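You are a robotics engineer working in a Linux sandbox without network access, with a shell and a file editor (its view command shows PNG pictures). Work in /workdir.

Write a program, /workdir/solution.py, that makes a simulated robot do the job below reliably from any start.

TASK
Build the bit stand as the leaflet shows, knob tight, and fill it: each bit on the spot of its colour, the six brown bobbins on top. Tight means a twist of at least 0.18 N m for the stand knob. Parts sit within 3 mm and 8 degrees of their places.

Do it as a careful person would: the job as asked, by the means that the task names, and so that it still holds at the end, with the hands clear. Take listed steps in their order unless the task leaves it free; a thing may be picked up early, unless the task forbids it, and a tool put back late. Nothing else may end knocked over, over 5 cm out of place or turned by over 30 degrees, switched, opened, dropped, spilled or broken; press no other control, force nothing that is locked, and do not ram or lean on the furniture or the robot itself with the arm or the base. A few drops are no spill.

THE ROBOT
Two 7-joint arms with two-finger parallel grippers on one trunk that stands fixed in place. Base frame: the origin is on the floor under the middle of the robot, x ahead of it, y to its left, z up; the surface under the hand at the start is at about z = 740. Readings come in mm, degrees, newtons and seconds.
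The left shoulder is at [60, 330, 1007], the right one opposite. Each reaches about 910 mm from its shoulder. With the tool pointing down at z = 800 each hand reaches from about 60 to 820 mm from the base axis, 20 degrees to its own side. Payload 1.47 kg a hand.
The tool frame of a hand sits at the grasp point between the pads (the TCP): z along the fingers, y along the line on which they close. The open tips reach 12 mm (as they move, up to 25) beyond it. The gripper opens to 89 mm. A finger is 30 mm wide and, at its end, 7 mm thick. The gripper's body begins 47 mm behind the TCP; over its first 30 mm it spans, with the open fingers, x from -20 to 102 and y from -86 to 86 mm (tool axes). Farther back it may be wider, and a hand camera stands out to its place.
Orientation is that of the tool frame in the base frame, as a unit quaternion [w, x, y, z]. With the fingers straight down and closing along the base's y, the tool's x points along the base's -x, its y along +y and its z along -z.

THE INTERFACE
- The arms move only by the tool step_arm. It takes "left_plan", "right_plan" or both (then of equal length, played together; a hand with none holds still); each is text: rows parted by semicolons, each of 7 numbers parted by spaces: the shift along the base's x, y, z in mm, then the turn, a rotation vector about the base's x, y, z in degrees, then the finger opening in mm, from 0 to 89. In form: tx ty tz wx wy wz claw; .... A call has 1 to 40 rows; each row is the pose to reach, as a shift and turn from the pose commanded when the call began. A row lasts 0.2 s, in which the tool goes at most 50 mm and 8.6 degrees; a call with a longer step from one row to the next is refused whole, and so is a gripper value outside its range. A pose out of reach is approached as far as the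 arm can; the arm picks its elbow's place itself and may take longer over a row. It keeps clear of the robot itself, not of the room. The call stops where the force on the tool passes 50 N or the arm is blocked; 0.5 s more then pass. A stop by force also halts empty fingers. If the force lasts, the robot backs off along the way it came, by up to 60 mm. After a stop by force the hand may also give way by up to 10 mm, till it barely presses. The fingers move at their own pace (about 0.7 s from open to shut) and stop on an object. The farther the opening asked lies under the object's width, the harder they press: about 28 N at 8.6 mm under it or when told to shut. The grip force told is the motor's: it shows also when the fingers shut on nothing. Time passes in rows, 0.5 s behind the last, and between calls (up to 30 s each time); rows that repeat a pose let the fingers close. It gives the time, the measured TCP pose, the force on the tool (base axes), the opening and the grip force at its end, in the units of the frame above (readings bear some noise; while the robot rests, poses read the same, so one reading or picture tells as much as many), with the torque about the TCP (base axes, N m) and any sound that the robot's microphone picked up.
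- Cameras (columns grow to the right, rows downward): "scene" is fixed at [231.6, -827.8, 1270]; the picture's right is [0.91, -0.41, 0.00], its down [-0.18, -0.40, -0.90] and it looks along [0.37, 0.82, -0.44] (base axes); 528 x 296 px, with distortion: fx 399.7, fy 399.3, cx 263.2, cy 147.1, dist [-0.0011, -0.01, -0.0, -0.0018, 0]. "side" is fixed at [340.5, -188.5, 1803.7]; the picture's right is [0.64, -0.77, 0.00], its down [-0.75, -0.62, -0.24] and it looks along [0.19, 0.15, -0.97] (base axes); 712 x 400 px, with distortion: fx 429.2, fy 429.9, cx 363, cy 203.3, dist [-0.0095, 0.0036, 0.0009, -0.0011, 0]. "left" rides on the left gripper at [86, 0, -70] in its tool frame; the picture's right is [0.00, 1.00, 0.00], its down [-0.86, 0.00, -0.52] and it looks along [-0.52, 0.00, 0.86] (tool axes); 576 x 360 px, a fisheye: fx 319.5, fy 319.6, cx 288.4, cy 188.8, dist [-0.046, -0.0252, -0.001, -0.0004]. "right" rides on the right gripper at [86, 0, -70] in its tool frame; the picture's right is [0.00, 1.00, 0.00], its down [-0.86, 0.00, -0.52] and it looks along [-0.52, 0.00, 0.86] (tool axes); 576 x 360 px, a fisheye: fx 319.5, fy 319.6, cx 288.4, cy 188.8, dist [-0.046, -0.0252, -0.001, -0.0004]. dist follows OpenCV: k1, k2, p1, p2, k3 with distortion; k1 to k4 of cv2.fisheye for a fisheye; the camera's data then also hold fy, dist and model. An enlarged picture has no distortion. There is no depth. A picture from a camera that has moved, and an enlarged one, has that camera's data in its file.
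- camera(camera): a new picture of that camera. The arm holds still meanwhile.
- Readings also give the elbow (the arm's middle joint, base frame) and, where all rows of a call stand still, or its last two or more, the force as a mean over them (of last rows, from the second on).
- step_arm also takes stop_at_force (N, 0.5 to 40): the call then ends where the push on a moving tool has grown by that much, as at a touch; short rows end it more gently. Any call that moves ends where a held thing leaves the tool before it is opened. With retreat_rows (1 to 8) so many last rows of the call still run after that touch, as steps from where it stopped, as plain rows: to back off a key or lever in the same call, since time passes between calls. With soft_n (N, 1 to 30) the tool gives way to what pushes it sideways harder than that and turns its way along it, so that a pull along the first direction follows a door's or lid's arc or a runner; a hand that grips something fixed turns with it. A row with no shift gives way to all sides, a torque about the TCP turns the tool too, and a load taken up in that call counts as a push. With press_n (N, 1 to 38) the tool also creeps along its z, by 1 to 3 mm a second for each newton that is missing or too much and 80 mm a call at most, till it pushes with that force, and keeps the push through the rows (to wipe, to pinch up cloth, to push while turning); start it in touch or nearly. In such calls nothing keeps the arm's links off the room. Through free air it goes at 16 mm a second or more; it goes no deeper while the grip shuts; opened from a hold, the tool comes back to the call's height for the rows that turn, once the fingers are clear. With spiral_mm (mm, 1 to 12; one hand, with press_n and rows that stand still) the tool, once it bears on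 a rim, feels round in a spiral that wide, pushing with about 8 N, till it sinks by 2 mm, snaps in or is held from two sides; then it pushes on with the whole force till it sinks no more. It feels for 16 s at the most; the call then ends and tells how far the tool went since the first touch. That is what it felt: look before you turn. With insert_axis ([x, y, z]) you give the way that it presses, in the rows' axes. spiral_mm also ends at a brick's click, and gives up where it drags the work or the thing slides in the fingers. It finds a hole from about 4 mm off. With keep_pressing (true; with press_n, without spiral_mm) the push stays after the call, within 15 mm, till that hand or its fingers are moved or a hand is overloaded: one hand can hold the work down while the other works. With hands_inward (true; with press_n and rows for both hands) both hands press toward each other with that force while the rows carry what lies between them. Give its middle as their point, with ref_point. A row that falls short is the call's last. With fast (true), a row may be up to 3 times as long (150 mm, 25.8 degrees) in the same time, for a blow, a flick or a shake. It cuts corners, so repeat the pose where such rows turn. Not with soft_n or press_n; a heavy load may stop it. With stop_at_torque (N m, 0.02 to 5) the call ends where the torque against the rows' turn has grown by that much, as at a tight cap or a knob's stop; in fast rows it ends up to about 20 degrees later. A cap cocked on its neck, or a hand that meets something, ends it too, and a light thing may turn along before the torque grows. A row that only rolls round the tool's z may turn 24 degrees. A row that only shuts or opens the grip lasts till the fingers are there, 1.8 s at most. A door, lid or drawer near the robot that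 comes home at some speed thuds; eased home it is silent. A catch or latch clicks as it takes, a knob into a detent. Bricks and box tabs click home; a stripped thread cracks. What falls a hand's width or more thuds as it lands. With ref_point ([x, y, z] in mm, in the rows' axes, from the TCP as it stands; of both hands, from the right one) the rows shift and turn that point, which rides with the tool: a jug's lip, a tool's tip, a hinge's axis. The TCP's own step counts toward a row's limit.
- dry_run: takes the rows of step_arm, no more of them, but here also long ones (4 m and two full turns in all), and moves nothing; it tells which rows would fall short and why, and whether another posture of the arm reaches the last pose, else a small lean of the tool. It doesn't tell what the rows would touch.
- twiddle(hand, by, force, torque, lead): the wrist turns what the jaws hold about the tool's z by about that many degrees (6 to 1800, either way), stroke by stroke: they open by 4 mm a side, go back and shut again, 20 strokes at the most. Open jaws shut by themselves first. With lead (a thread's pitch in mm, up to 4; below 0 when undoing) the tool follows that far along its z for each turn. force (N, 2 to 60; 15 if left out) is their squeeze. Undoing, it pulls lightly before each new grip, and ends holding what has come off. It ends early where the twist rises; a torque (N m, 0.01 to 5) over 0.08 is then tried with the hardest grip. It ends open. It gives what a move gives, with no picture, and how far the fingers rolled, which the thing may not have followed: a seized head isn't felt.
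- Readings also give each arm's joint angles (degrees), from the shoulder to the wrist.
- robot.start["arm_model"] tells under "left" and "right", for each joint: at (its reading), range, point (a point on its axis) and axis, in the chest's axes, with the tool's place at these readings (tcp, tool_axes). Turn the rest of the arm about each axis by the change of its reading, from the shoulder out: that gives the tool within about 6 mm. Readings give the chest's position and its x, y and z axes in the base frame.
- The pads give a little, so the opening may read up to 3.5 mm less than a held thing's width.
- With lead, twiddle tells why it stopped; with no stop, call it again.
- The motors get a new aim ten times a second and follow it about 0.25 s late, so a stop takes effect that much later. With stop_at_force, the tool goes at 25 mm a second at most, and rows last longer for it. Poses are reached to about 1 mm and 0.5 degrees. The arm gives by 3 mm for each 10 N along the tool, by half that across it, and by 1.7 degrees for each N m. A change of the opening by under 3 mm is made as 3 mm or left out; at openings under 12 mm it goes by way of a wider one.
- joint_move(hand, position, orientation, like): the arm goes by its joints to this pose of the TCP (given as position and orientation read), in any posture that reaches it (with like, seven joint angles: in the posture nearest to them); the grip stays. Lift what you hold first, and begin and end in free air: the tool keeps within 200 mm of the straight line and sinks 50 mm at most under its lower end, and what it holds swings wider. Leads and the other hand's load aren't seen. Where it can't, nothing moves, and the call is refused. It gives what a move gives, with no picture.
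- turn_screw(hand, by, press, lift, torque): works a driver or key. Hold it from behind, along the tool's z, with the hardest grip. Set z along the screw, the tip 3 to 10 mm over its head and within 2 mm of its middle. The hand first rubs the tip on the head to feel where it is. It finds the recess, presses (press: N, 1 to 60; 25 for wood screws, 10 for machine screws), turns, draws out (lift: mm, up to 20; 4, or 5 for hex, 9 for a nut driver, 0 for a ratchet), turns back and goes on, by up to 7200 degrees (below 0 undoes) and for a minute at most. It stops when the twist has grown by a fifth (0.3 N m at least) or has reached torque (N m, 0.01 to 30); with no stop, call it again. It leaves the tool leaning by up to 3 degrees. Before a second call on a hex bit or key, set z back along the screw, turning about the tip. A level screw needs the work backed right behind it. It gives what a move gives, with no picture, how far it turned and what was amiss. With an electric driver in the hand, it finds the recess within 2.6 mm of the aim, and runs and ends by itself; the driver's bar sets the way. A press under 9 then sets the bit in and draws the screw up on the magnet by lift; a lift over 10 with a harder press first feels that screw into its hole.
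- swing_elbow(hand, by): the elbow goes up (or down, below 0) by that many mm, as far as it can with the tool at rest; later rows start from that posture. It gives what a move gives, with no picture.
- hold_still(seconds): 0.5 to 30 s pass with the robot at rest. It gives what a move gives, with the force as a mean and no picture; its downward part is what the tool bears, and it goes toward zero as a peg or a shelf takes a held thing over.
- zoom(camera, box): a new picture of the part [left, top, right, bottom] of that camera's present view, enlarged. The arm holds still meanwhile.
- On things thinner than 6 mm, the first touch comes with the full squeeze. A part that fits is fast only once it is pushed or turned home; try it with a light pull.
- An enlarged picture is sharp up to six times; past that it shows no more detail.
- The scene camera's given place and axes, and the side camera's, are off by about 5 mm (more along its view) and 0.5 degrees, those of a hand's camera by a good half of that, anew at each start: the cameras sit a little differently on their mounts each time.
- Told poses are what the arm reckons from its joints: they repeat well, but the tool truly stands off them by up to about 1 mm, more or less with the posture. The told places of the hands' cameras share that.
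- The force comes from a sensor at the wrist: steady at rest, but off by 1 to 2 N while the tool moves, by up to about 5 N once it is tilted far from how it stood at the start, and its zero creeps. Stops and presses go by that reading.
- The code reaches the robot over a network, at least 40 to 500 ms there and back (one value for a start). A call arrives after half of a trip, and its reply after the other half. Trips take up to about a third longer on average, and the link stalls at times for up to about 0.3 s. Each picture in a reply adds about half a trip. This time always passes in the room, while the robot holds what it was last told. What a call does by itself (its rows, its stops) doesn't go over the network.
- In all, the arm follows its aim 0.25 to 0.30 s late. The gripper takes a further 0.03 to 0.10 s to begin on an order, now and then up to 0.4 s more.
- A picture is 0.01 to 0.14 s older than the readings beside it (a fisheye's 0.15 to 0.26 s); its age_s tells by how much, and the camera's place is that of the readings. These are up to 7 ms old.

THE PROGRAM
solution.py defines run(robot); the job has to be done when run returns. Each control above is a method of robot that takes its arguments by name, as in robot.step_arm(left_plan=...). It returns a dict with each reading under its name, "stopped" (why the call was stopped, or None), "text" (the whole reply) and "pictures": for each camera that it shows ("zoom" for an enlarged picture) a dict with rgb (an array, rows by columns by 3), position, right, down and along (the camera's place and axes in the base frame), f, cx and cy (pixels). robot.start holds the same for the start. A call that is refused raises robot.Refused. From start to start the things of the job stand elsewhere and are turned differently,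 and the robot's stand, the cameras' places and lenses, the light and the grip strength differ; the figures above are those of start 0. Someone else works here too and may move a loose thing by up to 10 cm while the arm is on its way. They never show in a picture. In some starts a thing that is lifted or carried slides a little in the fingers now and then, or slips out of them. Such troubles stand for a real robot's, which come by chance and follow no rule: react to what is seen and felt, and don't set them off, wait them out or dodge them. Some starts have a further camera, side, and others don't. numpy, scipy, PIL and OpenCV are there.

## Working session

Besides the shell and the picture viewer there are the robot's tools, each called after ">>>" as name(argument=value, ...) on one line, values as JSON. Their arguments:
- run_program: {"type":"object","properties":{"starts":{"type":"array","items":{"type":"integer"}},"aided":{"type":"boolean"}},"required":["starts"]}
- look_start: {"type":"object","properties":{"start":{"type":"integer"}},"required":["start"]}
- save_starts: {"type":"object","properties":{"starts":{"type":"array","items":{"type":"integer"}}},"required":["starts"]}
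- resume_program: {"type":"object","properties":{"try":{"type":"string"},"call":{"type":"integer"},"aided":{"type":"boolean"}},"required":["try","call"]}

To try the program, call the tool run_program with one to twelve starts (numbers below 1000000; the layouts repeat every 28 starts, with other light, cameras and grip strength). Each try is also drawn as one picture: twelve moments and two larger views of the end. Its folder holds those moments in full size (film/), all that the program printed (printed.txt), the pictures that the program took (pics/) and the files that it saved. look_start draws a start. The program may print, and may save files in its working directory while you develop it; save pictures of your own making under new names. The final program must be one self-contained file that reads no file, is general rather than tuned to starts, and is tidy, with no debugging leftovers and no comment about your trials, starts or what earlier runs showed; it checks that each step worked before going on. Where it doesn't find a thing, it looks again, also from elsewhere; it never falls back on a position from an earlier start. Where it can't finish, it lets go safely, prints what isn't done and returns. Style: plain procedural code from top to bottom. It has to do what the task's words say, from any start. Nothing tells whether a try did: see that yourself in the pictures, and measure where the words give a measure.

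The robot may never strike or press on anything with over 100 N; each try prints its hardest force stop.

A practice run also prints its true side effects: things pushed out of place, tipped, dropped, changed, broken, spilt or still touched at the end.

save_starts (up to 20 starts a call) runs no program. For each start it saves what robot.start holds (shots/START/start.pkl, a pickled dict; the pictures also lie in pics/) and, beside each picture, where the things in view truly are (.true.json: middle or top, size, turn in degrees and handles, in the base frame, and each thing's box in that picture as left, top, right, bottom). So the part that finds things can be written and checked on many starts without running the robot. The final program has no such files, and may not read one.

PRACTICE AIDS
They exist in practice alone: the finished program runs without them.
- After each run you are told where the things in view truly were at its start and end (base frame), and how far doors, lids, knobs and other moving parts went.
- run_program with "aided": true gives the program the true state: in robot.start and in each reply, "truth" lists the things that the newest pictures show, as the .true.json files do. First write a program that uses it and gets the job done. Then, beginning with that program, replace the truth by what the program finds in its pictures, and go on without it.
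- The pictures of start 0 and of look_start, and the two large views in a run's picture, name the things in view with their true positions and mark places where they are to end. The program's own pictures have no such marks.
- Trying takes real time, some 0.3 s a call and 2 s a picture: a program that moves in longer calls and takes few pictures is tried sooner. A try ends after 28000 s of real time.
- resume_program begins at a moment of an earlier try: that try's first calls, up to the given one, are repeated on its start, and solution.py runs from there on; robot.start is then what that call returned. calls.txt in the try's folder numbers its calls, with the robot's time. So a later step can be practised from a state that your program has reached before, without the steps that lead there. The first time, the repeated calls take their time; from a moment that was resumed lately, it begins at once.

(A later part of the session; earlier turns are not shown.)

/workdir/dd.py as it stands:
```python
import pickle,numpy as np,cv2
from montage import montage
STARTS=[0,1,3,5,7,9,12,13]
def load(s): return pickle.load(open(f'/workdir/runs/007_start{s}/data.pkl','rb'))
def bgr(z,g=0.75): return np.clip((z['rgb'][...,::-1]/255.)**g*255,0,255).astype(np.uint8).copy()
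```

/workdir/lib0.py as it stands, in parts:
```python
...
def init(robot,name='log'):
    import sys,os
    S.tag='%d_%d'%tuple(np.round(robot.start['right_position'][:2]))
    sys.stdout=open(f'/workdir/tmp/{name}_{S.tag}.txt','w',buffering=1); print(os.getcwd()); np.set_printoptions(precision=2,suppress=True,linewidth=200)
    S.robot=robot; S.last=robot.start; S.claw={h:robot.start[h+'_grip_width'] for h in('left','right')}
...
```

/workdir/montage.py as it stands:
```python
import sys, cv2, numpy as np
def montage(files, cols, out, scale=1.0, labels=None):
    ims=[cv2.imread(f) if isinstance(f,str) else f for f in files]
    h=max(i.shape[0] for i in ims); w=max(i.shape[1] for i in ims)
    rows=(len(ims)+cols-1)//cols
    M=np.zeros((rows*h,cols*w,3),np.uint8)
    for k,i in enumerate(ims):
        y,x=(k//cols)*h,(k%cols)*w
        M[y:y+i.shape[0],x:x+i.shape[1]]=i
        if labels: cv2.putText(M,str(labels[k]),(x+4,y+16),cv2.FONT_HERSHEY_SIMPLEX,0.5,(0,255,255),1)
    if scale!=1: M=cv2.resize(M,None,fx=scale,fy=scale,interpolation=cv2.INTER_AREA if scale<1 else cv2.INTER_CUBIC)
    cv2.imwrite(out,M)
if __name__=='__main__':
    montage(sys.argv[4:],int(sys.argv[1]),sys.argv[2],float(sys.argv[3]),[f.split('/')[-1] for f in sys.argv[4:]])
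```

View /workdir/tmp/m.png

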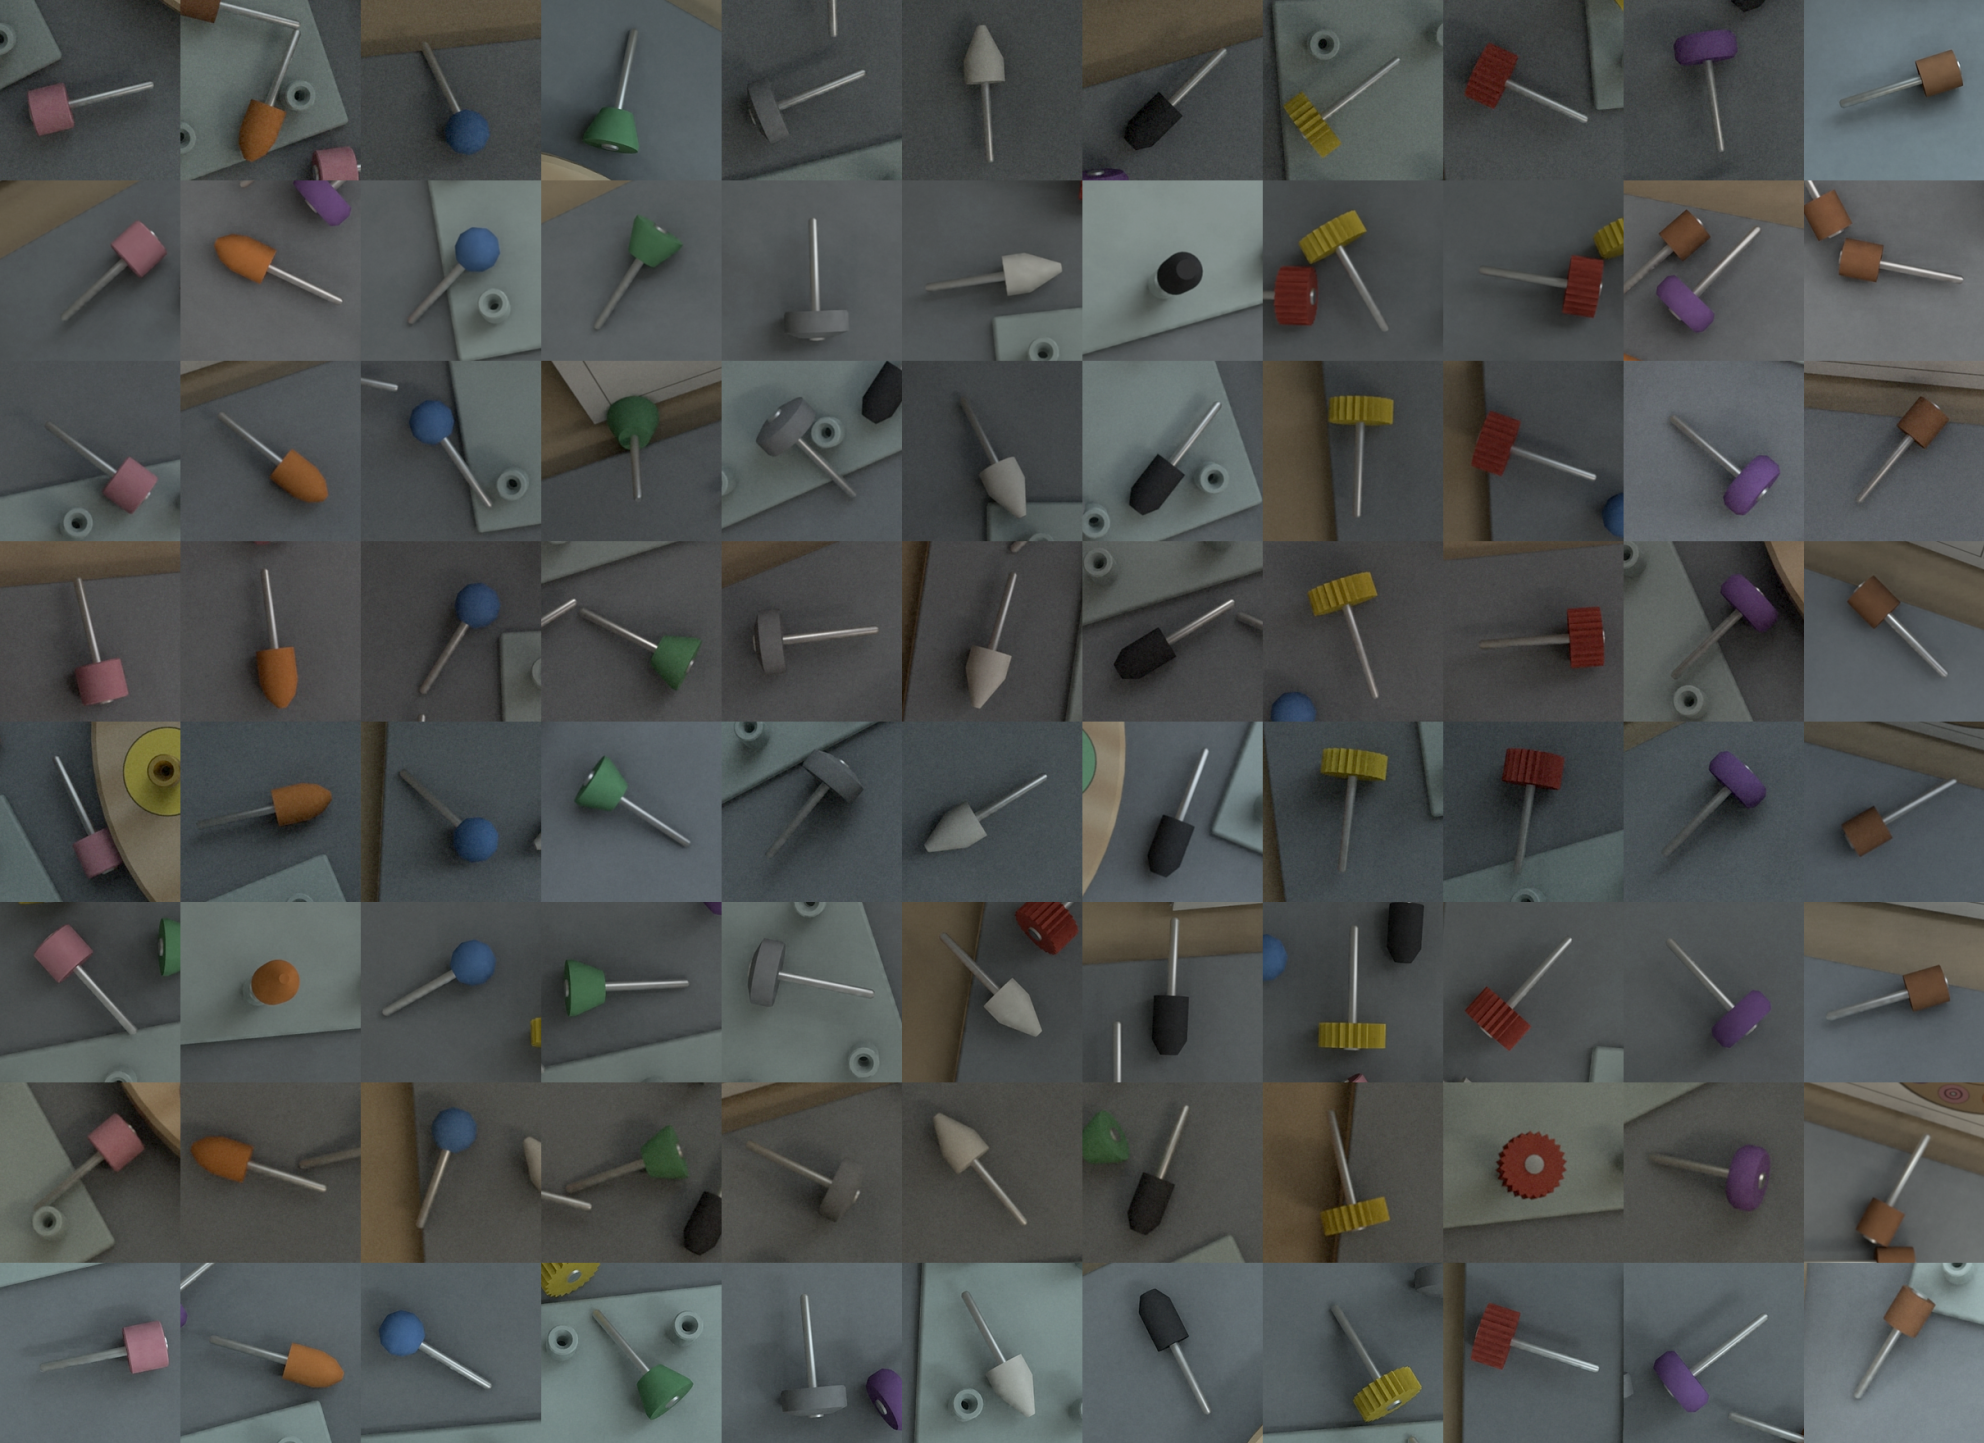

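```bash
cd /workdir; cat > eng.py <<'E'
import numpy as np, cv2
from types import SimpleNamespace as NS
from scipy.spatial.transform import Rotation
cv2.setNumThreads(1)
UP=np.array([0.,0,1])
def unit(v):
    v=np.asarray(v,float); return v/np.linalg.norm(v,axis=-1,keepdims=True)
def turn(rad): return Rotation.from_rotvec(rad).as_matrix()
def spin(deg): return turn([0,0,np.radians(deg)])
def frame(z,x=(1,0.1234,0.0567)):
    z=unit(z); x=unit(np.asarray(x,float)-z*np.dot(x,z)); return np.array([x,np.cross(z,x),z]).T
def make_view(pic,tool_R=None,cal=np.zeros(6)):
    axes=np.array([pic['right'],pic['down'],pic['along']],float); eye=np.array(pic['position'],float)
    if tool_R is not None:
        eye=eye+tool_R@cal[:3]; axes=axes@turn(tool_R@cal[3:]).T
    img=np.log(cv2.GaussianBlur(pic['rgb'].astype(np.float32),(0,0),0.9)+12)
    return NS(img=img,eye=eye,axes=axes,f=pic['f'],centre=np.array([pic['cx'],pic['cy']]),rgb=pic['rgb'],R=tool_R)
def project(view,pts):
    c=(pts-view.eye)@view.axes.T
    return c[...,:2]/c[...,2:]*view.f+view.centre
def sample(img,uv):
    uv=uv.astype(np.float32)
    return cv2.remap(img,uv[...,0],uv[...,1],cv2.INTER_LINEAR,borderMode=cv2.BORDER_REPLICATE)
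def ring(r,z,at=(0,0),n=32):
    a=np.arange(n)*2*np.pi/n
    return np.c_[at[0]+r*np.cos(a),at[1]+r*np.sin(a),np.full(n,float(z))]
def solid(profile,at=(0,0),n=32): return np.vstack([ring(r,z,at,n) for z,r in profile])
def outline(view,shape,p,R,step=2.5):
    "shape: list of (points, rank); a part hides the outline of those parts whose rank is not above its own"
    parts=[]
    for pts,rank in shape:
        X=pts@R.T+p; uv=project(view,X)
        k=cv2.convexHull(uv.astype(np.float32),returnPoints=False)[:,0]; k=np.append(k,k[0])
        X,uv=X[k],uv[k]; d=np.diff(uv,axis=0); length=np.linalg.norm(d,axis=1)+1e-9
        parts.append((X,uv,np.c_[d[:,1],-d[:,0]]/length[:,None],length,rank))
    Xs,Ns,ids=[],[],[]
    for i,(X,uv,normal,length,rank) in enumerate(parts):
        ends=np.cumsum(length); s=np.arange(step/2,ends[-1],step); k=np.searchsorted(ends,s)
        t=((ends[k]-s)/length[k])[:,None]; P=X[k]*t+X[k+1]*(1-t); q=uv[k]*t+uv[k+1]*(1-t)
        keep=(q>3).all(1)&(q<np.array(view.img.shape[1::-1])-4).all(1)
        for j,(_,uv2,normal2,_,rank2) in enumerate(parts):
            if j!=i and rank2>=rank and rank2>0 and (uv2.min(0)<uv.max(0)).all() and (uv2.max(0)>uv.min(0)).all():
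                keep&=(q@normal2.T-(uv2[:-1]*normal2).sum(1)).max(1)>1.5
        Xs.append(P[keep]); Ns.append(normal[k][keep]); ids.append(np.full(keep.sum(),i))
    return np.vstack(Xs),np.vstack(Ns),np.concatenate(ids)
def edge_profiles(view,X,N,reach):
    "strength (0..1) of an edge along the outline, at each half pixel across it"
    uv=project(view,X); offs=np.arange(-reach-1,reach+1.01,0.5); T=N[:,::-1]*[1,-1]
    line=uv[:,None]+offs[None,:,None]*N[:,None]
    a,b,c=(sample(view.img,line+k*T[:,None]) for k in (-1.5,0,1.5))
    m=(a+b+c)/3
    across=np.linalg.norm(m[:,4:]-m[:,:-4],axis=2)/2
    along=np.linalg.norm(c-a,axis=2)[:,2:-2]/3
    g=np.maximum(across-0.7*along,0)
    return g/(g+0.04)
def shifts(view,X,N,pivot):
    "pixels that each outline point moves along its normal for a unit shift and turn"
    c=(X-view.eye)@view.axes.T
    g=np.c_[N,-(N*c[:,:2]).sum(1)/c[:,2]]*(view.f/c[:,2:])@view.axes
    return np.c_[g,np.cross(X-pivot,g)]
def lookup(E,off):
    mid=(E.shape[1]-1)/2
    k=np.clip(np.rint(off*2+mid).astype(np.int32),0,E.shape[1]-1)
    return E.ravel()[k+np.arange(len(E))*E.shape[1]]
def peaks(E,off,window=1.5):
    mid=(E.shape[1]-1)/2; x=(np.arange(E.shape[1])-mid)/2
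    k=np.clip((E*np.exp(-0.5*((x-off[:,None])/window)**2)).argmax(1),2,E.shape[1]-3); i=np.arange(len(E))
    for _ in range(2): k=np.clip(k+(E[i,k+1]>E[i,k])-1*(E[i,k-1]>np.maximum(E[i,k],E[i,k+1])),2,E.shape[1]-3)
    a,b,c=E[i,k-2],E[i,k],E[i,k+2]
    return x[k]+np.clip(0.5*(a-c)/np.minimum(a-2*b+c,-1e-4),-0.5,0.5),b
def fit(views,shape,p,R,freedom,rounds=(1,0.3,0.1),rng=np.random.default_rng(0),step=2.5):
    "freedom: rows of twists (mm, rad), each one standard deviation"
    B=np.array(freedom,float); total=np.zeros(len(B))
    for scale in rounds:
        cs=[outline(v,shape,p,R,step) for v in views]
        Js=[shifts(v,X,N,p)@B.T for v,(X,N,_) in zip(views,cs)]
        J=np.vstack(Js)
        if len(J)<20: return p,R,0.
        reach=int(np.clip(2.5*scale*np.linalg.norm(J,axis=1).max()+3,5,60))
        E=np.vstack([edge_profiles(v,X,N,reach) for v,(X,N,_) in zip(views,cs) if len(X)])
        d=np.zeros(len(B)); some=slice(None,None,max(1,len(J)//250))
        spread=np.eye(len(B))*scale**2
        px=np.sqrt((J**2).sum(1).mean())*scale
        while px>0.7:
            S=cv2.GaussianBlur(E[some],(0,0),sigmaX=max(0.3*px,0.5)*2,sigmaY=0.01)
            D=np.vstack([d,rng.multivariate_normal(d,spread,500)])
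            score=lookup(S,D@J[some].T).mean(1)-0.003*((D+total)**2).sum(1)
            top=D[np.argsort(-score)[:25]]; d=top[:5].mean(0)
            spread=0.6*np.cov(top.T).reshape(len(B),-1)+0.25*spread; px*=0.62
        for _ in range(3):
            at,s=peaks(E,J@d); w=s**2/(1+((at-J@d)/0.7)**2)
            d=np.linalg.solve(J.T@(w[:,None]*J)+np.eye(len(B)),J.T@(w*at)-total)
        total+=d; t=d@B; p=p+t[:3]; R=turn(t[3:])@R
    return p,R,float(lookup(E,J@d).mean())
def free(shift=(0,0,0),deg=(0,0,0),R=np.eye(3)):
    return [np.r_[R[:,i]*s,0,0,0] for i,s in enumerate(shift) if s]+[np.r_[0,0,0,R[:,i]*np.radians(a)] for i,a in enumerate(deg) if a]
def draw(view,shape,p,R,im=None,k=1,col=(0,255,0)):
    if im is None:
        im=np.clip((view.rgb[...,::-1]/255.)**0.7*255,0,255).astype(np.uint8); im=cv2.resize(im,None,fx=k,fy=k,interpolation=cv2.INTER_CUBIC)
    X,N,_=outline(view,shape,p,R,3)
    for u,v in (project(view,X)+0.5)*k-0.5: cv2.circle(im,(int(round(u)),int(round(v))),0 if k<3 else 1,col,-1)
    return im
E
python3 - <<'E'
from dd import *
from eng import *
d=load(0)
def base_shape(rr=72,spot=14.5,h=12,ro=5,ri=3):
    sh=[]
    for k in range(10):
        a=np.radians(36*k); at=(rr*np.cos(a),rr*np.sin(a))
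        sh+=[(ring(spot,0,at),0),(solid([(0,ro),(h,ro)],at),1),(ring(ri,h,at),2)]
    return sh
sh=base_shape(); ims=[]
for z in d['cal'][:6]:
    v=make_view(z)
    p,R,s=fit([v],sh,np.array([615,-40,765.]),np.eye(3),free((3,3,4),(0,0,1)))
    print(p.round(2),s); ims.append(draw(v,sh,p,R,k=2)[200:900,200:900])
montage(ims[:4],2,'tmp/m.png')
E
```

```text
[615.3  -39.88 750.67] 0.629422664642334
[621.26 -37.39 751.52] 0.6414116024971008
[621.52 -38.01 751.13] 0.6372054219245911
[617.6  -44.53 769.45] 0.34368622303009033
[614.52 -28.5  749.3 ] 0.6757616996765137
[617.4  -36.43 769.3 ] 0.3623228967189789
```

View /workdir/tmp/m.png

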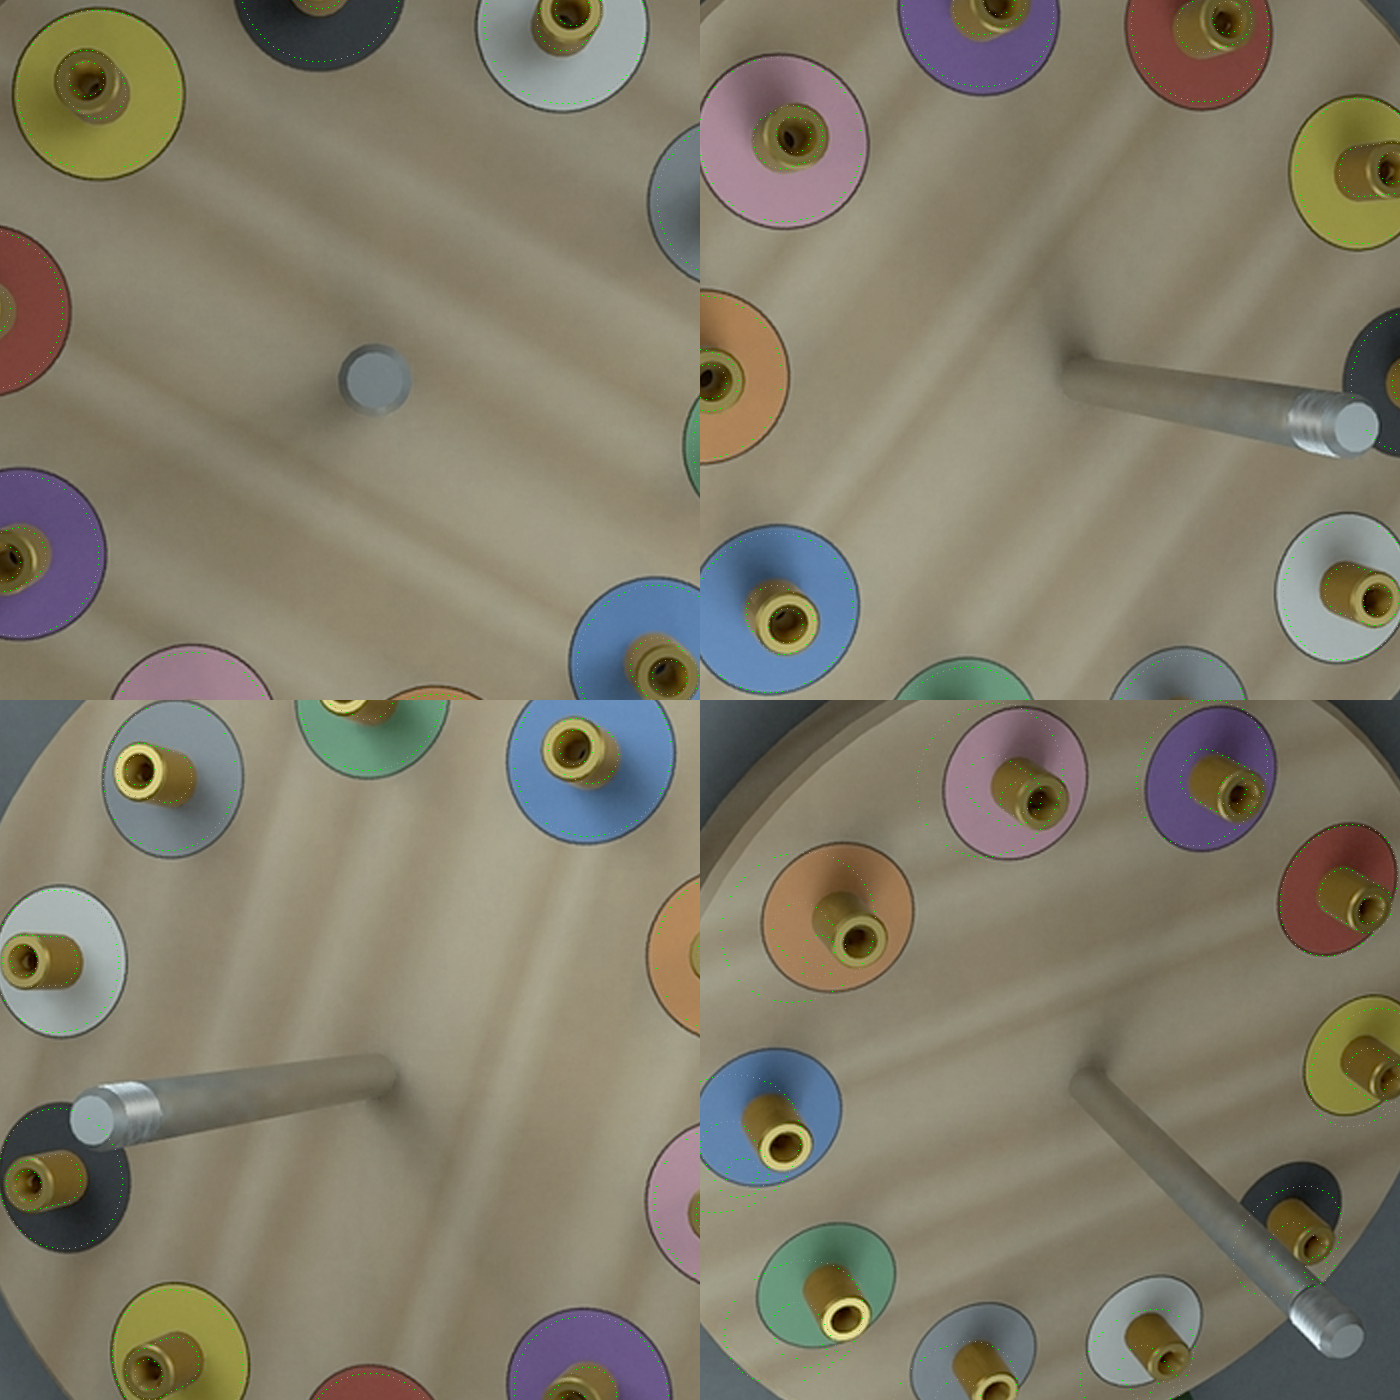

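```bash
cd /workdir; cat > t_base.py <<'E'
from dd import *
from eng import *
import json,time
def base_shape(rr=68,spot=14.,h=12,ro=5,ri=3):
    sh=[]
    for k in range(10):
        a=np.radians(36*k); at=(rr*np.cos(a),rr*np.sin(a))
        sh+=[(ring(spot,0,at),0),(solid([(0,ro),(h-0.5,ro),(h,ro-0.5)],at),1),(ring(ri,h,at),2)]
    return sh
if __name__=='__main__':
  for s in (0,5,13):
    d=load(s); c=np.array([t for t in d['truth'] if 'base' in t['name']][0]['centre']); c[2]=767
    sh=base_shape(); res=[]
    for z in d['cal']:
        v=make_view(z); t=time.time()
        p,R,sc=fit([v],sh,c,np.eye(3),free((3,3,4),(0,0,1)))
        res.append((v,p,R,z)); 
    print(s,'t',time.time()-t)
    for hs in (res[:6],res[6:]):
        # p_i = p - R_i c + w x (p-eye) + scale*(p-eye)
        A=[];b=[]
        for v,p,R,z in hs:
            Rt=z['pose'][1]; r=p-v.eye
            K=np.array([np.cross(Rt[:,i],r) for i in range(3)]).T
            A.append(np.c_[np.eye(3),-Rt,-K,-r]); b.append(p)
        A=np.vstack(A);b=np.concatenate(b); x=np.linalg.lstsq(A,b,rcond=None)[0]
        print((x[:3]-c).round(2),x[3:6].round(2),np.degrees(x[6:9]).round(2),'rr',(68*(1+x[9])).round(2),'res',(A@x-b).std().round(2))
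    for name,vals in (('spot',np.arange(13,15.1,.2)),('h',np.arange(10,14.1,.5)),('ro',np.arange(4,5.6,.2)),('ri',np.arange(1.6,3.7,.2))):
        out=[]
        for val in vals:
            sh2=base_shape(**{name:val}); sc=[]
            for v,p,R,z in res[1:6]:
                X,N,ids=outline(v,sh2,p,R); E=edge_profiles(v,X,N,3)
                sc.append(lookup(E,np.zeros(len(X)))[ids%3=={'spot':0,'h':2,'ro':1,'ri':2}[name]].mean())
            out.append(f'{val:.1f}:{np.mean(sc):.2f}')
        print(name,' '.join(out))
E
python3 t_base.py
```

```text
0 t 0.060418128967285156
[ 0.14 -0.42  2.78] [-0.92  2.53  4.15] [  7.23  -0.32 -11.16] rr 66.28 res 0.2
[-0.62  0.33  3.86] [-0.61 -0.14 -5.9 ] [  6.13   0.9  -10.38] rr 65.95 res 0.18
spot 13.0:0.19 13.2:0.27 13.4:0.39 13.6:0.54 13.8:0.68 14.0:0.76 14.2:0.79 14.4:0.79 14.6:0.79 14.8:0.79 15.0:0.81
h 10.0:0.74 10.5:0.76 11.0:0.78 11.5:0.80 12.0:0.80 12.5:0.79 13.0:0.80 13.5:0.79 14.0:0.74
ro 4.0:0.56 4.2:0.60 4.4:0.64 4.6:0.69 4.8:0.75 5.0:0.79 5.2:0.81 5.4:0.82
ri 1.6:0.64 1.8:0.69 2.0:0.73 2.2:0.75 2.4:0.78 2.6:0.80 2.8:0.81 3.0:0.80 3.2:0.78 3.4:0.77 3.6:0.74
5 t 0.06094789505004883
[ 0.46 -1.54  3.19] [2.31 2.75 1.71] [-4.06 -0.51  7.85] rr 66.3 res 0.5
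[ 0.02 -0.46  2.96] [0.46 1.99 4.97] [ 0.29 -0.08  0.47] rr 65.77 res 0.21
spot 13.0:0.22 13.2:0.30 13.4:0.41 13.6:0.55 13.8:0.67 14.0:0.74 14.2:0.77 14.4:0.78 14.6:0.78 14.8:0.78 15.0:0.79
h 10.0:0.69 10.5:0.71 11.0:0.72 11.5:0.74 12.0:0.74 12.5:0.74 13.0:0.76 13.5:0.76 14.0:0.71
ro 4.0:0.57 4.2:0.62 4.4:0.65 4.6:0.70 4.8:0.74 5.0:0.78 5.2:0.79 5.4:0.79
ri 1.6:0.64 1.8:0.69 2.0:0.72 2.2:0.73 2.4:0.73 2.6:0.74 2.8:0.74 3.0:0.74 3.2:0.74 3.4:0.73 3.6:0.71
13 t 0.04501509666442871
[1.37 1.81 2.65] [-2.77  2.47  2.74] [ 2.    0.03 -2.99] rr 65.9 res 0.26
[0.2  0.26 3.35] [-0.5  -4.98  2.46] [-0.87 -0.06  0.25] rr 65.7 res 0.27
spot 13.0:0.22 13.2:0.30 13.4:0.42 13.6:0.56 13.8:0.67 14.0:0.73 14.2:0.76 14.4:0.77 14.6:0.77 14.8:0.78 15.0:0.78
h 10.0:0.72 10.5:0.73 11.0:0.75 11.5:0.76 12.0:0.75 12.5:0.75 13.0:0.76 13.5:0.75 14.0:0.71
ro 4.0:0.56 4.2:0.61 4.4:0.65 4.6:0.70 4.8:0.74 5.0:0.78 5.2:0.79 5.4:0.79
ri 1.6:0.65 1.8:0.71 2.0:0.75 2.2:0.77 2.4:0.78 2.6:0.78 2.8:0.77 3.0:0.75 3.2:0.75 3.4:0.74 3.6:0.71
```

```bash
cd /workdir; cat > t_base.py <<'E'
from dd import *
from eng import *
from scipy.optimize import least_squares
import json,time
np.set_printoptions(precision=2,suppress=True,linewidth=200)
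def base_shape(rr=66,spot=14.,h=12,ro=5,ri=2.7):
    sh=[]
    for k in range(10):
        a=np.radians(36*k); at=(rr*np.cos(a),rr*np.sin(a))
        sh+=[(ring(spot,0,at),0),(solid([(0,ro),(h-0.5,ro),(h,ro-0.5)],at),1),(ring(ri,h,at),2)]
    return sh
def calib(zs,c,yaw,fr=False):
    sh=base_shape(); obs=[]; P=ring(66,0,n=10)
    for z in zs:
        v=make_view(z)
        p,R,sc=fit([v],sh,c,spin(yaw),free((3,3,4),(0.5,0.5,1)))
        obs.append((v,z['pose'][1],project(v,P@R.T+p),p,R))
    def res(x):
        W=(P*(1+x[10]*fr))@spin(x[3]).T+x[:3]; out=[]
        for v,Rt,uv,_,_ in obs:
            w=NS(eye=v.eye+Rt@x[4:7],axes=v.axes@turn(Rt@np.radians(x[7:10])).T,f=v.f,centre=v.centre)
            out.append((project(w,W)-uv).ravel())
        return np.r_[np.concatenate(out),x[4:7]/3,x[7:10]/0.3]
    r=least_squares(res,np.r_[c,yaw,np.zeros(7)])
    return r.x,np.sqrt((r.fun**2).mean()),obs
if __name__=='__main__':
  cals={}
  for s in STARTS:
    d=load(s); b=[t for t in d['truth'] if 'base' in t['name']][0]; c=np.array(b['centre']); c[2]=769
    for h,zs in (('right',d['cal'][:6]),('left',d['cal'][6:])):
        x,e,obs=calib(zs,c,b['yaw']+90,True); x2,e2,_=calib(zs,c,b['yaw']+90)
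        print(s,h,'rr %.2f'%(66*(1+x[10])),'|',x2[:3]-c,'%.2f'%x2[3],x2[4:7],x2[7:10],'%.2f px'%e2)
        cals[s,h]=np.r_[x2[4:7],np.radians(x2[7:10])]
    if s in (0,13):
        for k,name in enumerate(('spot','sock','bore')):
            o=[]
            for v,Rt,uv,p,R in obs:
                X,N,ids=outline(v,base_shape(),p,R); E=edge_profiles(v,X,N,5); G=E/(1-E); m=ids%3==k
                o.append(G[m].mean(0))
            print(name,(np.mean(o,0)*100).round())
  pickle.dump(cals,open('tmp/cals.pkl','wb'))
E
python3 t_base.py
```

```text
0 right rr 67.24 | [ 0.16 -0.66  0.95] -0.16 [-2.4   2.31  3.64] [ 0.3  -0.04  0.26] 0.79 px
0 left rr 65.04 | [-0.81 -0.1   1.53] 0.05 [ 0.8   1.01 -5.37] [ 0.01  0.63 -0.03] 1.00 px
spot [ 34.  33.  34.  39.  55.  90. 155. 246. 340. 412. 452. 467. 477. 476. 434. 335. 211. 110.  50.  25.  18.]
sock [416. 382. 329. 272. 230. 220. 246. 309. 397. 486. 551. 557. 501. 398. 280. 180. 114.  80.  65.  59.  56.]
bore [ 217.  235.  245.  243.  232.  239.  306.  461.  693.  954. 1165. 1256. 1186.  974.  692.  423.  273.  276.  367.  471.  533.]
1 right rr 66.32 | [ 0.16 -1.18  1.5 ] -86.01 [-1.29 -1.64 -1.26] [ 0.06  0.01 -0.09] 0.50 px
1 left rr 65.71 | [-1.14 -0.76  4.31] -86.22 [ 3.78  0.9  -3.47] [-0.08 -0.   -0.04] 0.53 px
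3 right rr 65.82 | [ 0.86 -0.09 -0.04] -0.16 [-2.67  3.65  2.28] [0.44 0.49 0.31] 1.34 px
3 left rr 65.25 | [ 0.31 -0.43  1.56] 0.11 [ 3.63  2.37 -3.96] [0.29 0.35 0.45] 1.13 px
5 right rr 66.55 | [ 0.52 -1.21  1.01] -0.20 [1.32 0.32 2.04] [ 0.01 -0.4   0.31] 1.54 px
5 left rr 66.35 | [-0.04 -0.55  1.04] -0.13 [1.03 2.   3.22] [ 0.34 -0.01  0.4 ] 0.47 px
7 right rr 65.76 | [0.84 1.52 1.39] 0.23 [ 0.88 -2.4  -1.41] [0.08 0.16 0.21] 0.74 px
7 left rr 65.91 | [0.55 0.93 2.47] -0.07 [ 2.73 -1.22  0.07] [-0.32 -0.44 -0.06] 0.99 px
9 right rr 66.59 | [-0.75 -0.33  1.97] 97.16 [-0.74  2.72  3.65] [-0.16  0.16 -0.1 ] 0.48 px
9 left rr 66.98 | [-0.24  0.38  1.7 ] 97.08 [-2.75  0.09  1.31] [ 0.06 -0.2  -0.13] 0.43 px
12 right rr 64.92 | [-0.34 -1.01  2.09] -0.29 [ 7.74 -3.76 -6.45] [-0.45  0.17 -0.16] 1.05 px
12 left rr 66.18 | [0.26 0.02 1.85] 0.06 [0.8  2.81 1.51] [-0.21 -0.47  0.06] 0.65 px
13 right rr 66.33 | [1.53 1.69 0.75] 0.36 [-1.8   1.32  2.02] [-0.11 -0.06  0.11] 0.73 px
13 left rr 65.66 | [0.17 0.2  1.43] 0.06 [-0.   -3.33  0.27] [-0.36  0.06 -0.03] 0.89 px
spot [ 31.  30.  32.  39.  56.  93. 166. 281. 404. 486. 513. 510. 534. 575. 549. 420. 254. 122.  49.  21.  14.]
sock [378. 352. 310. 263. 228. 221. 247. 306. 391. 484. 563. 589. 540. 431. 302. 192. 119.  78.  57.  47.  44.]
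bore [ 227.  254.  277.  290.  295.  298.  331.  433.  616.  857. 1092. 1231. 1207. 1026.  747.  470.  304.  273.  339.  436.  501.]
```

```bash
cd /workdir
cat > t_prof.py <<'E'
from dd import *
from eng import *
np.set_printoptions(precision=2,suppress=True,linewidth=200)
cals=pickle.load(open('tmp/cals.pkl','rb'))
NAME={'barrel stone':'pink','bullet stone':'orange','ball stone':'blue','cup stone':'green','saucer stone':'grey','felt cone':'white','rubber point':'black','bristle wheel':'yellow','flap wheel':'red','buffing wheel':'purple','sanding bobbin':'brown'}
HEAD={'pink':[(30,8),(42,8)],'orange':[(30,6.5),(39,6.5),(44,5),(48,1.5)],'blue':[(36+8*np.sin(a),8*np.cos(a)) for a in np.radians(np.arange(-75,91,15))],
'green':[(30,5.5),(41,9.5)],'grey':[(33,11),(40,11)],'white':[(30,7),(36,7),(48,1.5)],'black':[(30,6),(42,6),(47,3)],'yellow':[(33,10.5),(40,10.5)],'red':[(30,9.5),(41,9.5)],'purple':[(32,9),(34,11),(38,11),(40,9)],'brown':[(30,6.5),(41,6.5)]}
def bit_shape(c): return [(solid([(0,1.6),(HEAD[c][0][0],1.6)],n=16),1),(solid(HEAD[c]),2)]
def true_pose(t):
    a=np.radians(t['yaw']-90); tl=np.radians(t['tilt']); z=np.array([np.cos(a)*np.sin(tl),np.sin(a)*np.sin(tl),np.cos(tl)])
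    return np.array(t['centre'])-z*t['size'][2]/2,frame(z)
def V(z,s): return make_view(z,z['pose'][1],cals[s,z['hand']])
if __name__=='__main__':
  acc={c:[] for c in HEAD}
  for s in STARTS:
    d=load(s)
    for t,zs in d['close']:
        if t['name'] not in NAME or t['tilt']<60 or t['tilt']>100: continue
        c=NAME[t['name']]; vs=[V(z,s) for z in zs]; p0,R0=true_pose(t)
        p,R,sc=fit(vs,bit_shape(c),p0,R0,free((1.5,1.5,1.5))+free(deg=(2,2,0),R=R0))
        if s==0: print(c,sc,p-p0)
        if sc<0.45: continue
        for v in vs:
            z=R[:,2]; side=unit(np.cross(z,v.eye-p))
            if abs(unit(v.eye-p-35*z)@z)>0.15: continue
            g=p+np.arange(-3,51,0.1)[None,:,None]*z+np.arange(-13,13,0.1)[:,None,None]*side
            im=sample(v.img,project(v,g)); gr=np.hypot(*[np.linalg.norm(cv2.Sobel(im,-1,a,1-a),axis=2) for a in (0,1)])
            acc[c].append((np.exp(im),gr/(gr+0.15)))
  ims=[]
  for c in HEAD:
    a=np.mean([x[0] for x in acc[c]],0); g=np.mean([x[1] for x in acc[c]],0)
    im=np.clip(a[...,::-1]*0.8+(g[...,None]/g.max())**3*150,0,255).astype(np.uint8).copy()
    for x in range(0,51,2):
        for y in range(-12,13,2): cv2.circle(im,(30+x*10,130+y*10),1 if x%10==0 else 0,(0,255,255) if x%10==0 else (0,255,0),-1)
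    ims.append(im); print(c,len(acc[c]),end='; ')
  montage(ims,3,'tmp/m.png',1.2)
E
python3 t_prof.py
```

```text
green 0.47199395298957825 [ 1.51  0.5  -1.18]
brown 0.6386721730232239 [ 1.72 -0.94  1.61]
brown 0.7368305921554565 [ 0.23 -1.28  4.51]
pink 0.7655229568481445 [-1.49 -0.45  3.44]
orange 0.6703559756278992 [-0.37 -1.46 -3.28]
blue 0.7469209432601929 [-0.94 -0.65 -1.61]
grey 0.577134907245636 [-0.62 -1.46  0.58]
white 0.6549670696258545 [-1.04  1.26  4.43]
black 0.6852046251296997 [-1.93 -1.35  1.35]
yellow 0.69744473695755 [-0.45  0.46  2.85]
red 0.7064337730407715 [0.11 0.05 0.73]
purple 0.6527703404426575 [1.2  0.09 0.15]
brown 0.595954954624176 [-1.39  0.05  0.54]
pink 12; orange 14; blue 12; green 4; grey 14; white 14; black 10; yellow 10; red 14; purple 10; brown 39; 
```

View /workdir/tmp/m.png

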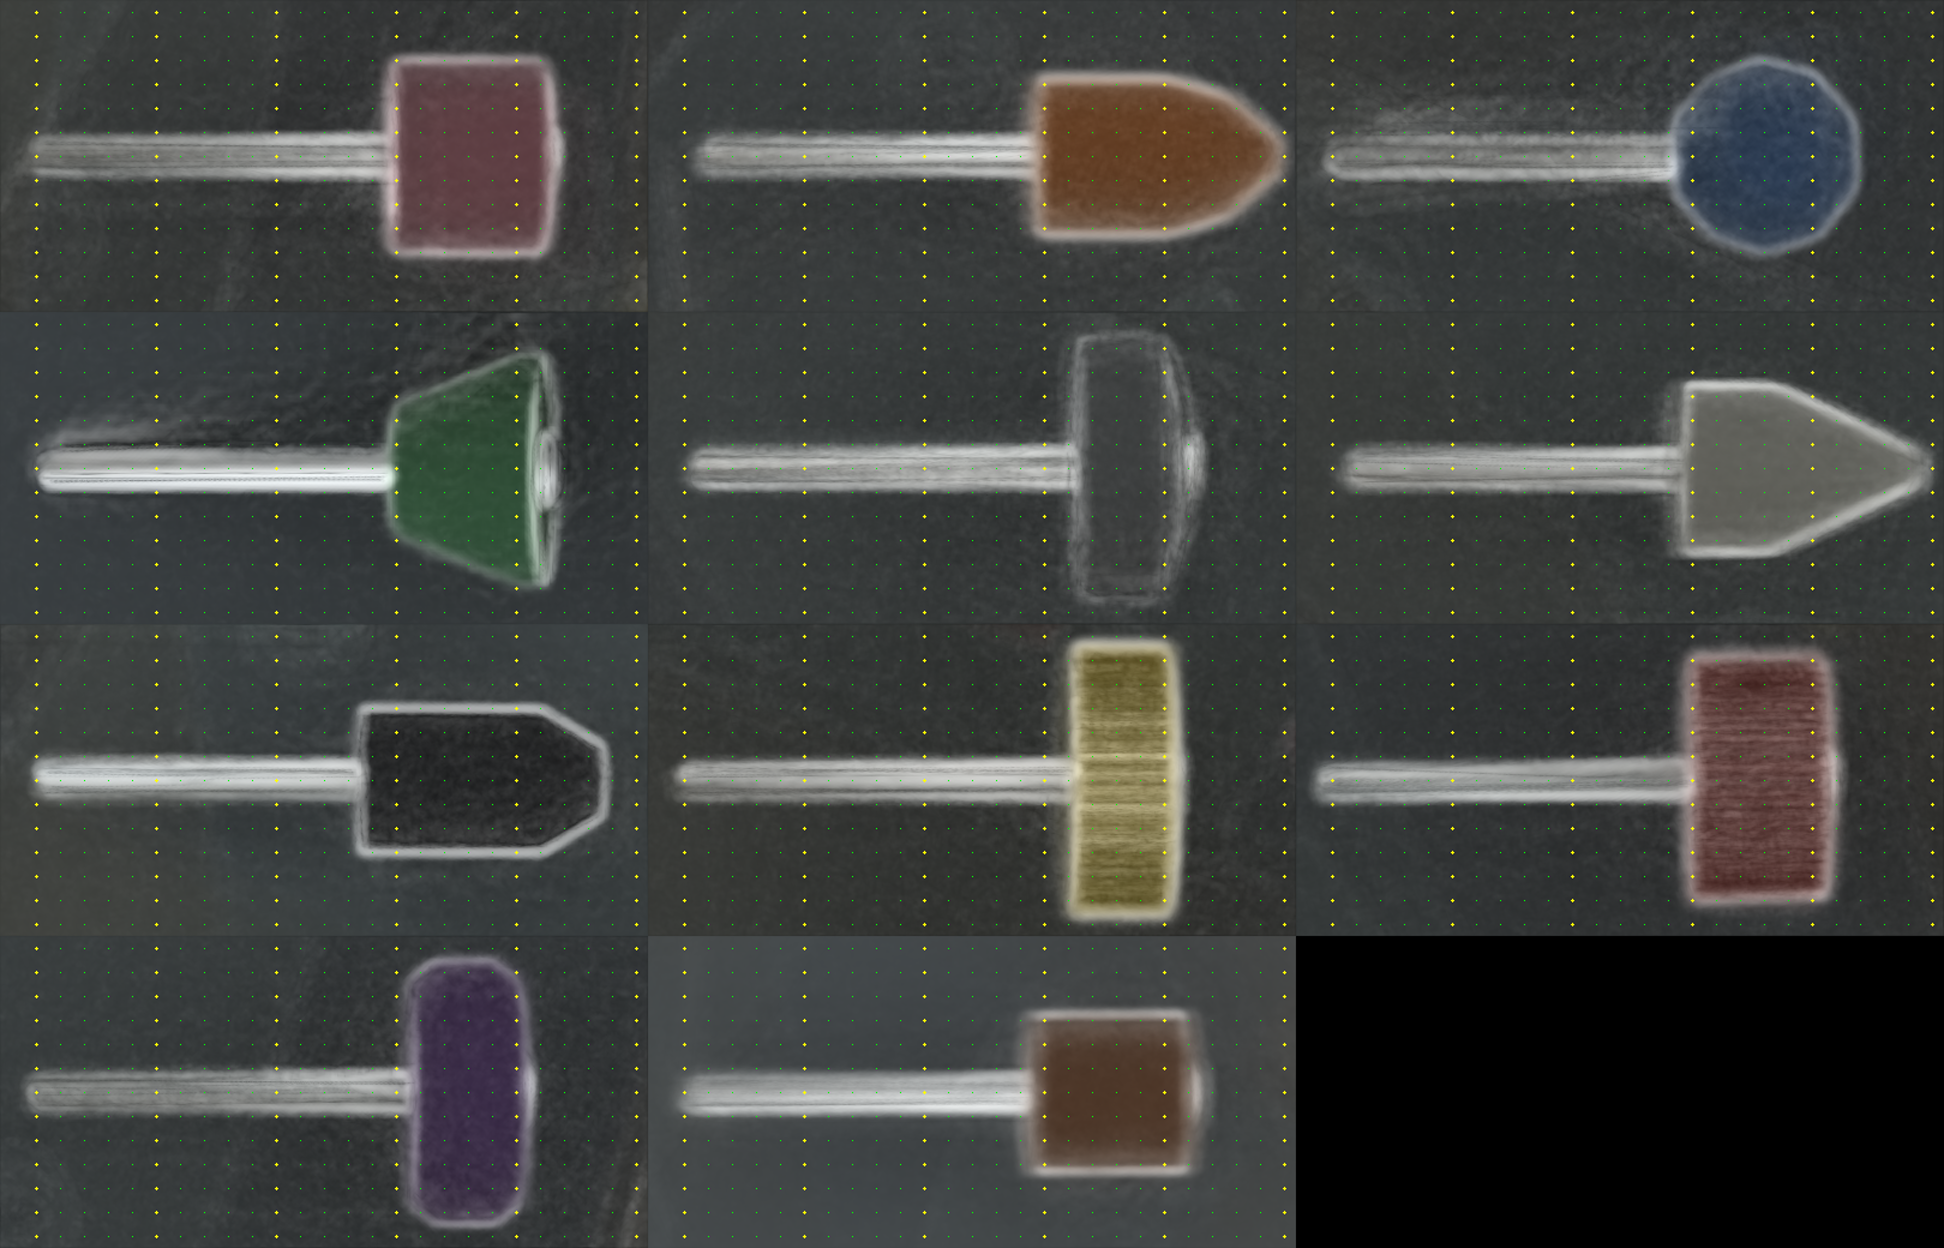

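```bash
cd /workdir; python3 - <<'E'
s=open('t_prof.py').read()
a=s.index("HEAD="); b=s.index("def bit_shape")
s=s[:a]+"""HEAD={'pink':[(29.6,8),(42.6,8)],'orange':[(28,6.5),(39,6.5),(41.5,5.9),(44.5,4.2),(48,1.3)],'blue':[(36.2+8*np.sin(a),8*np.cos(a)) for a in np.radians(np.arange(-75,91,15))],
'green':[(29.5,5),(41.5,9.5)],'grey':[(32.5,11),(39.3,11),(41,3)],'white':[(28.2,7),(35.6,7),(48.2,1)],'black':[(27,6),(42,6),(47.2,3)],'yellow':[(33,10.8),(41,10.8)],'red':[(30.7,9.8),(42,9.8)],'purple':[(31.5,8.5),(33.6,11),(38.8,11),(41,8.5)],'brown':[(28.8,6.5),(41.8,6.5)]}
"""+s[b:]
s=s.replace("if s==0: print(c,sc,p-p0)","err.setdefault((s,zs[0]['hand']),[]).append(np.r_[(p+R[:,2]*30)-(p0+R0[:,2]*30),np.degrees(R[2,2]-R0[2,2]),sc])").replace("  acc={","  err={};acc={").replace("  ims=[]\n","  for k,e in err.items(): print(k,np.median(e,0),np.std(e,0),np.min(e,0)[-1])\n  ims=[]\n")
open('t_prof.py','w').write(s)
E
python3 t_prof.py
```

```text
(0, 'right') [ 0.63 -0.91  0.62 -0.03  0.72] [0.42 0.71 1.18 1.05 0.12] 0.4745219647884369
(0, 'left') [-0.53 -0.5   1.12  0.67  0.73] [0.7  0.68 1.72 1.9  0.06] 0.5617392063140869
(1, 'right') [-1.09 -0.8  -0.2   0.47  0.69] [0.54 0.77 1.88 1.33 0.17] 0.29545801877975464
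(1, 'left') [-1.31 -1.54  0.25  0.01  0.7 ] [0.44 0.85 2.56 1.23 0.09] 0.5053112506866455
(3, 'right') [-0.19 -1.08 -0.64 -0.07  0.61] [0.58 0.17 1.13 0.71 0.21] 0.22111336886882782
(3, 'left') [ 0.56 -0.88 -0.95 -0.13  0.68] [0.56 0.75 2.04 1.41 0.04] 0.6444940567016602
(5, 'right') [ 1.08 -1.1  -0.07 -1.05  0.66] [0.75 0.35 2.55 1.21 0.02] 0.6463004946708679
(5, 'left') [ 0.13 -0.32 -0.36  0.08  0.68] [1.6  0.73 1.76 1.1  0.14] 0.26978152990341187
(7, 'right') [ 1.09  0.8  -0.28 -0.58  0.69] [0.24 0.32 1.37 1.12 0.05] 0.6440597772598267
(7, 'left') [0.7  1.53 1.5  1.08 0.69] [0.6  2.29 0.55 1.38 0.09] 0.4416888952255249
(9, 'right') [-1.13 -0.82  3.74 -0.03  0.71] [0.63 0.86 2.53 0.81 0.03] 0.6764693260192871
(9, 'left') [-0.15  0.3  -3.41 -0.24  0.71] [0.36 0.5  1.68 1.23 0.07] 0.5840802192687988
(12, 'right') [-0.49 -0.12  1.12  1.34  0.76] [0. 0. 0. 0. 0.] 0.7617967128753662
(12, 'left') [0.66 0.25 0.05 0.24 0.72] [1.22 1.12 1.   0.69 0.16] 0.2780599594116211
(13, 'right') [ 2.26  1.21 -1.92 -0.25  0.6 ] [0.44 0.62 1.75 0.62 0.09] 0.5212792754173279
(13, 'left') [ 0.48  0.38 -0.21  0.89  0.65] [0.69 1.51 1.13 1.01 0.13] 0.31344613432884216
pink 12; orange 14; blue 12; green 5; grey 14; white 14; black 12; yellow 14; red 14; purple 10; brown 44; 
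```

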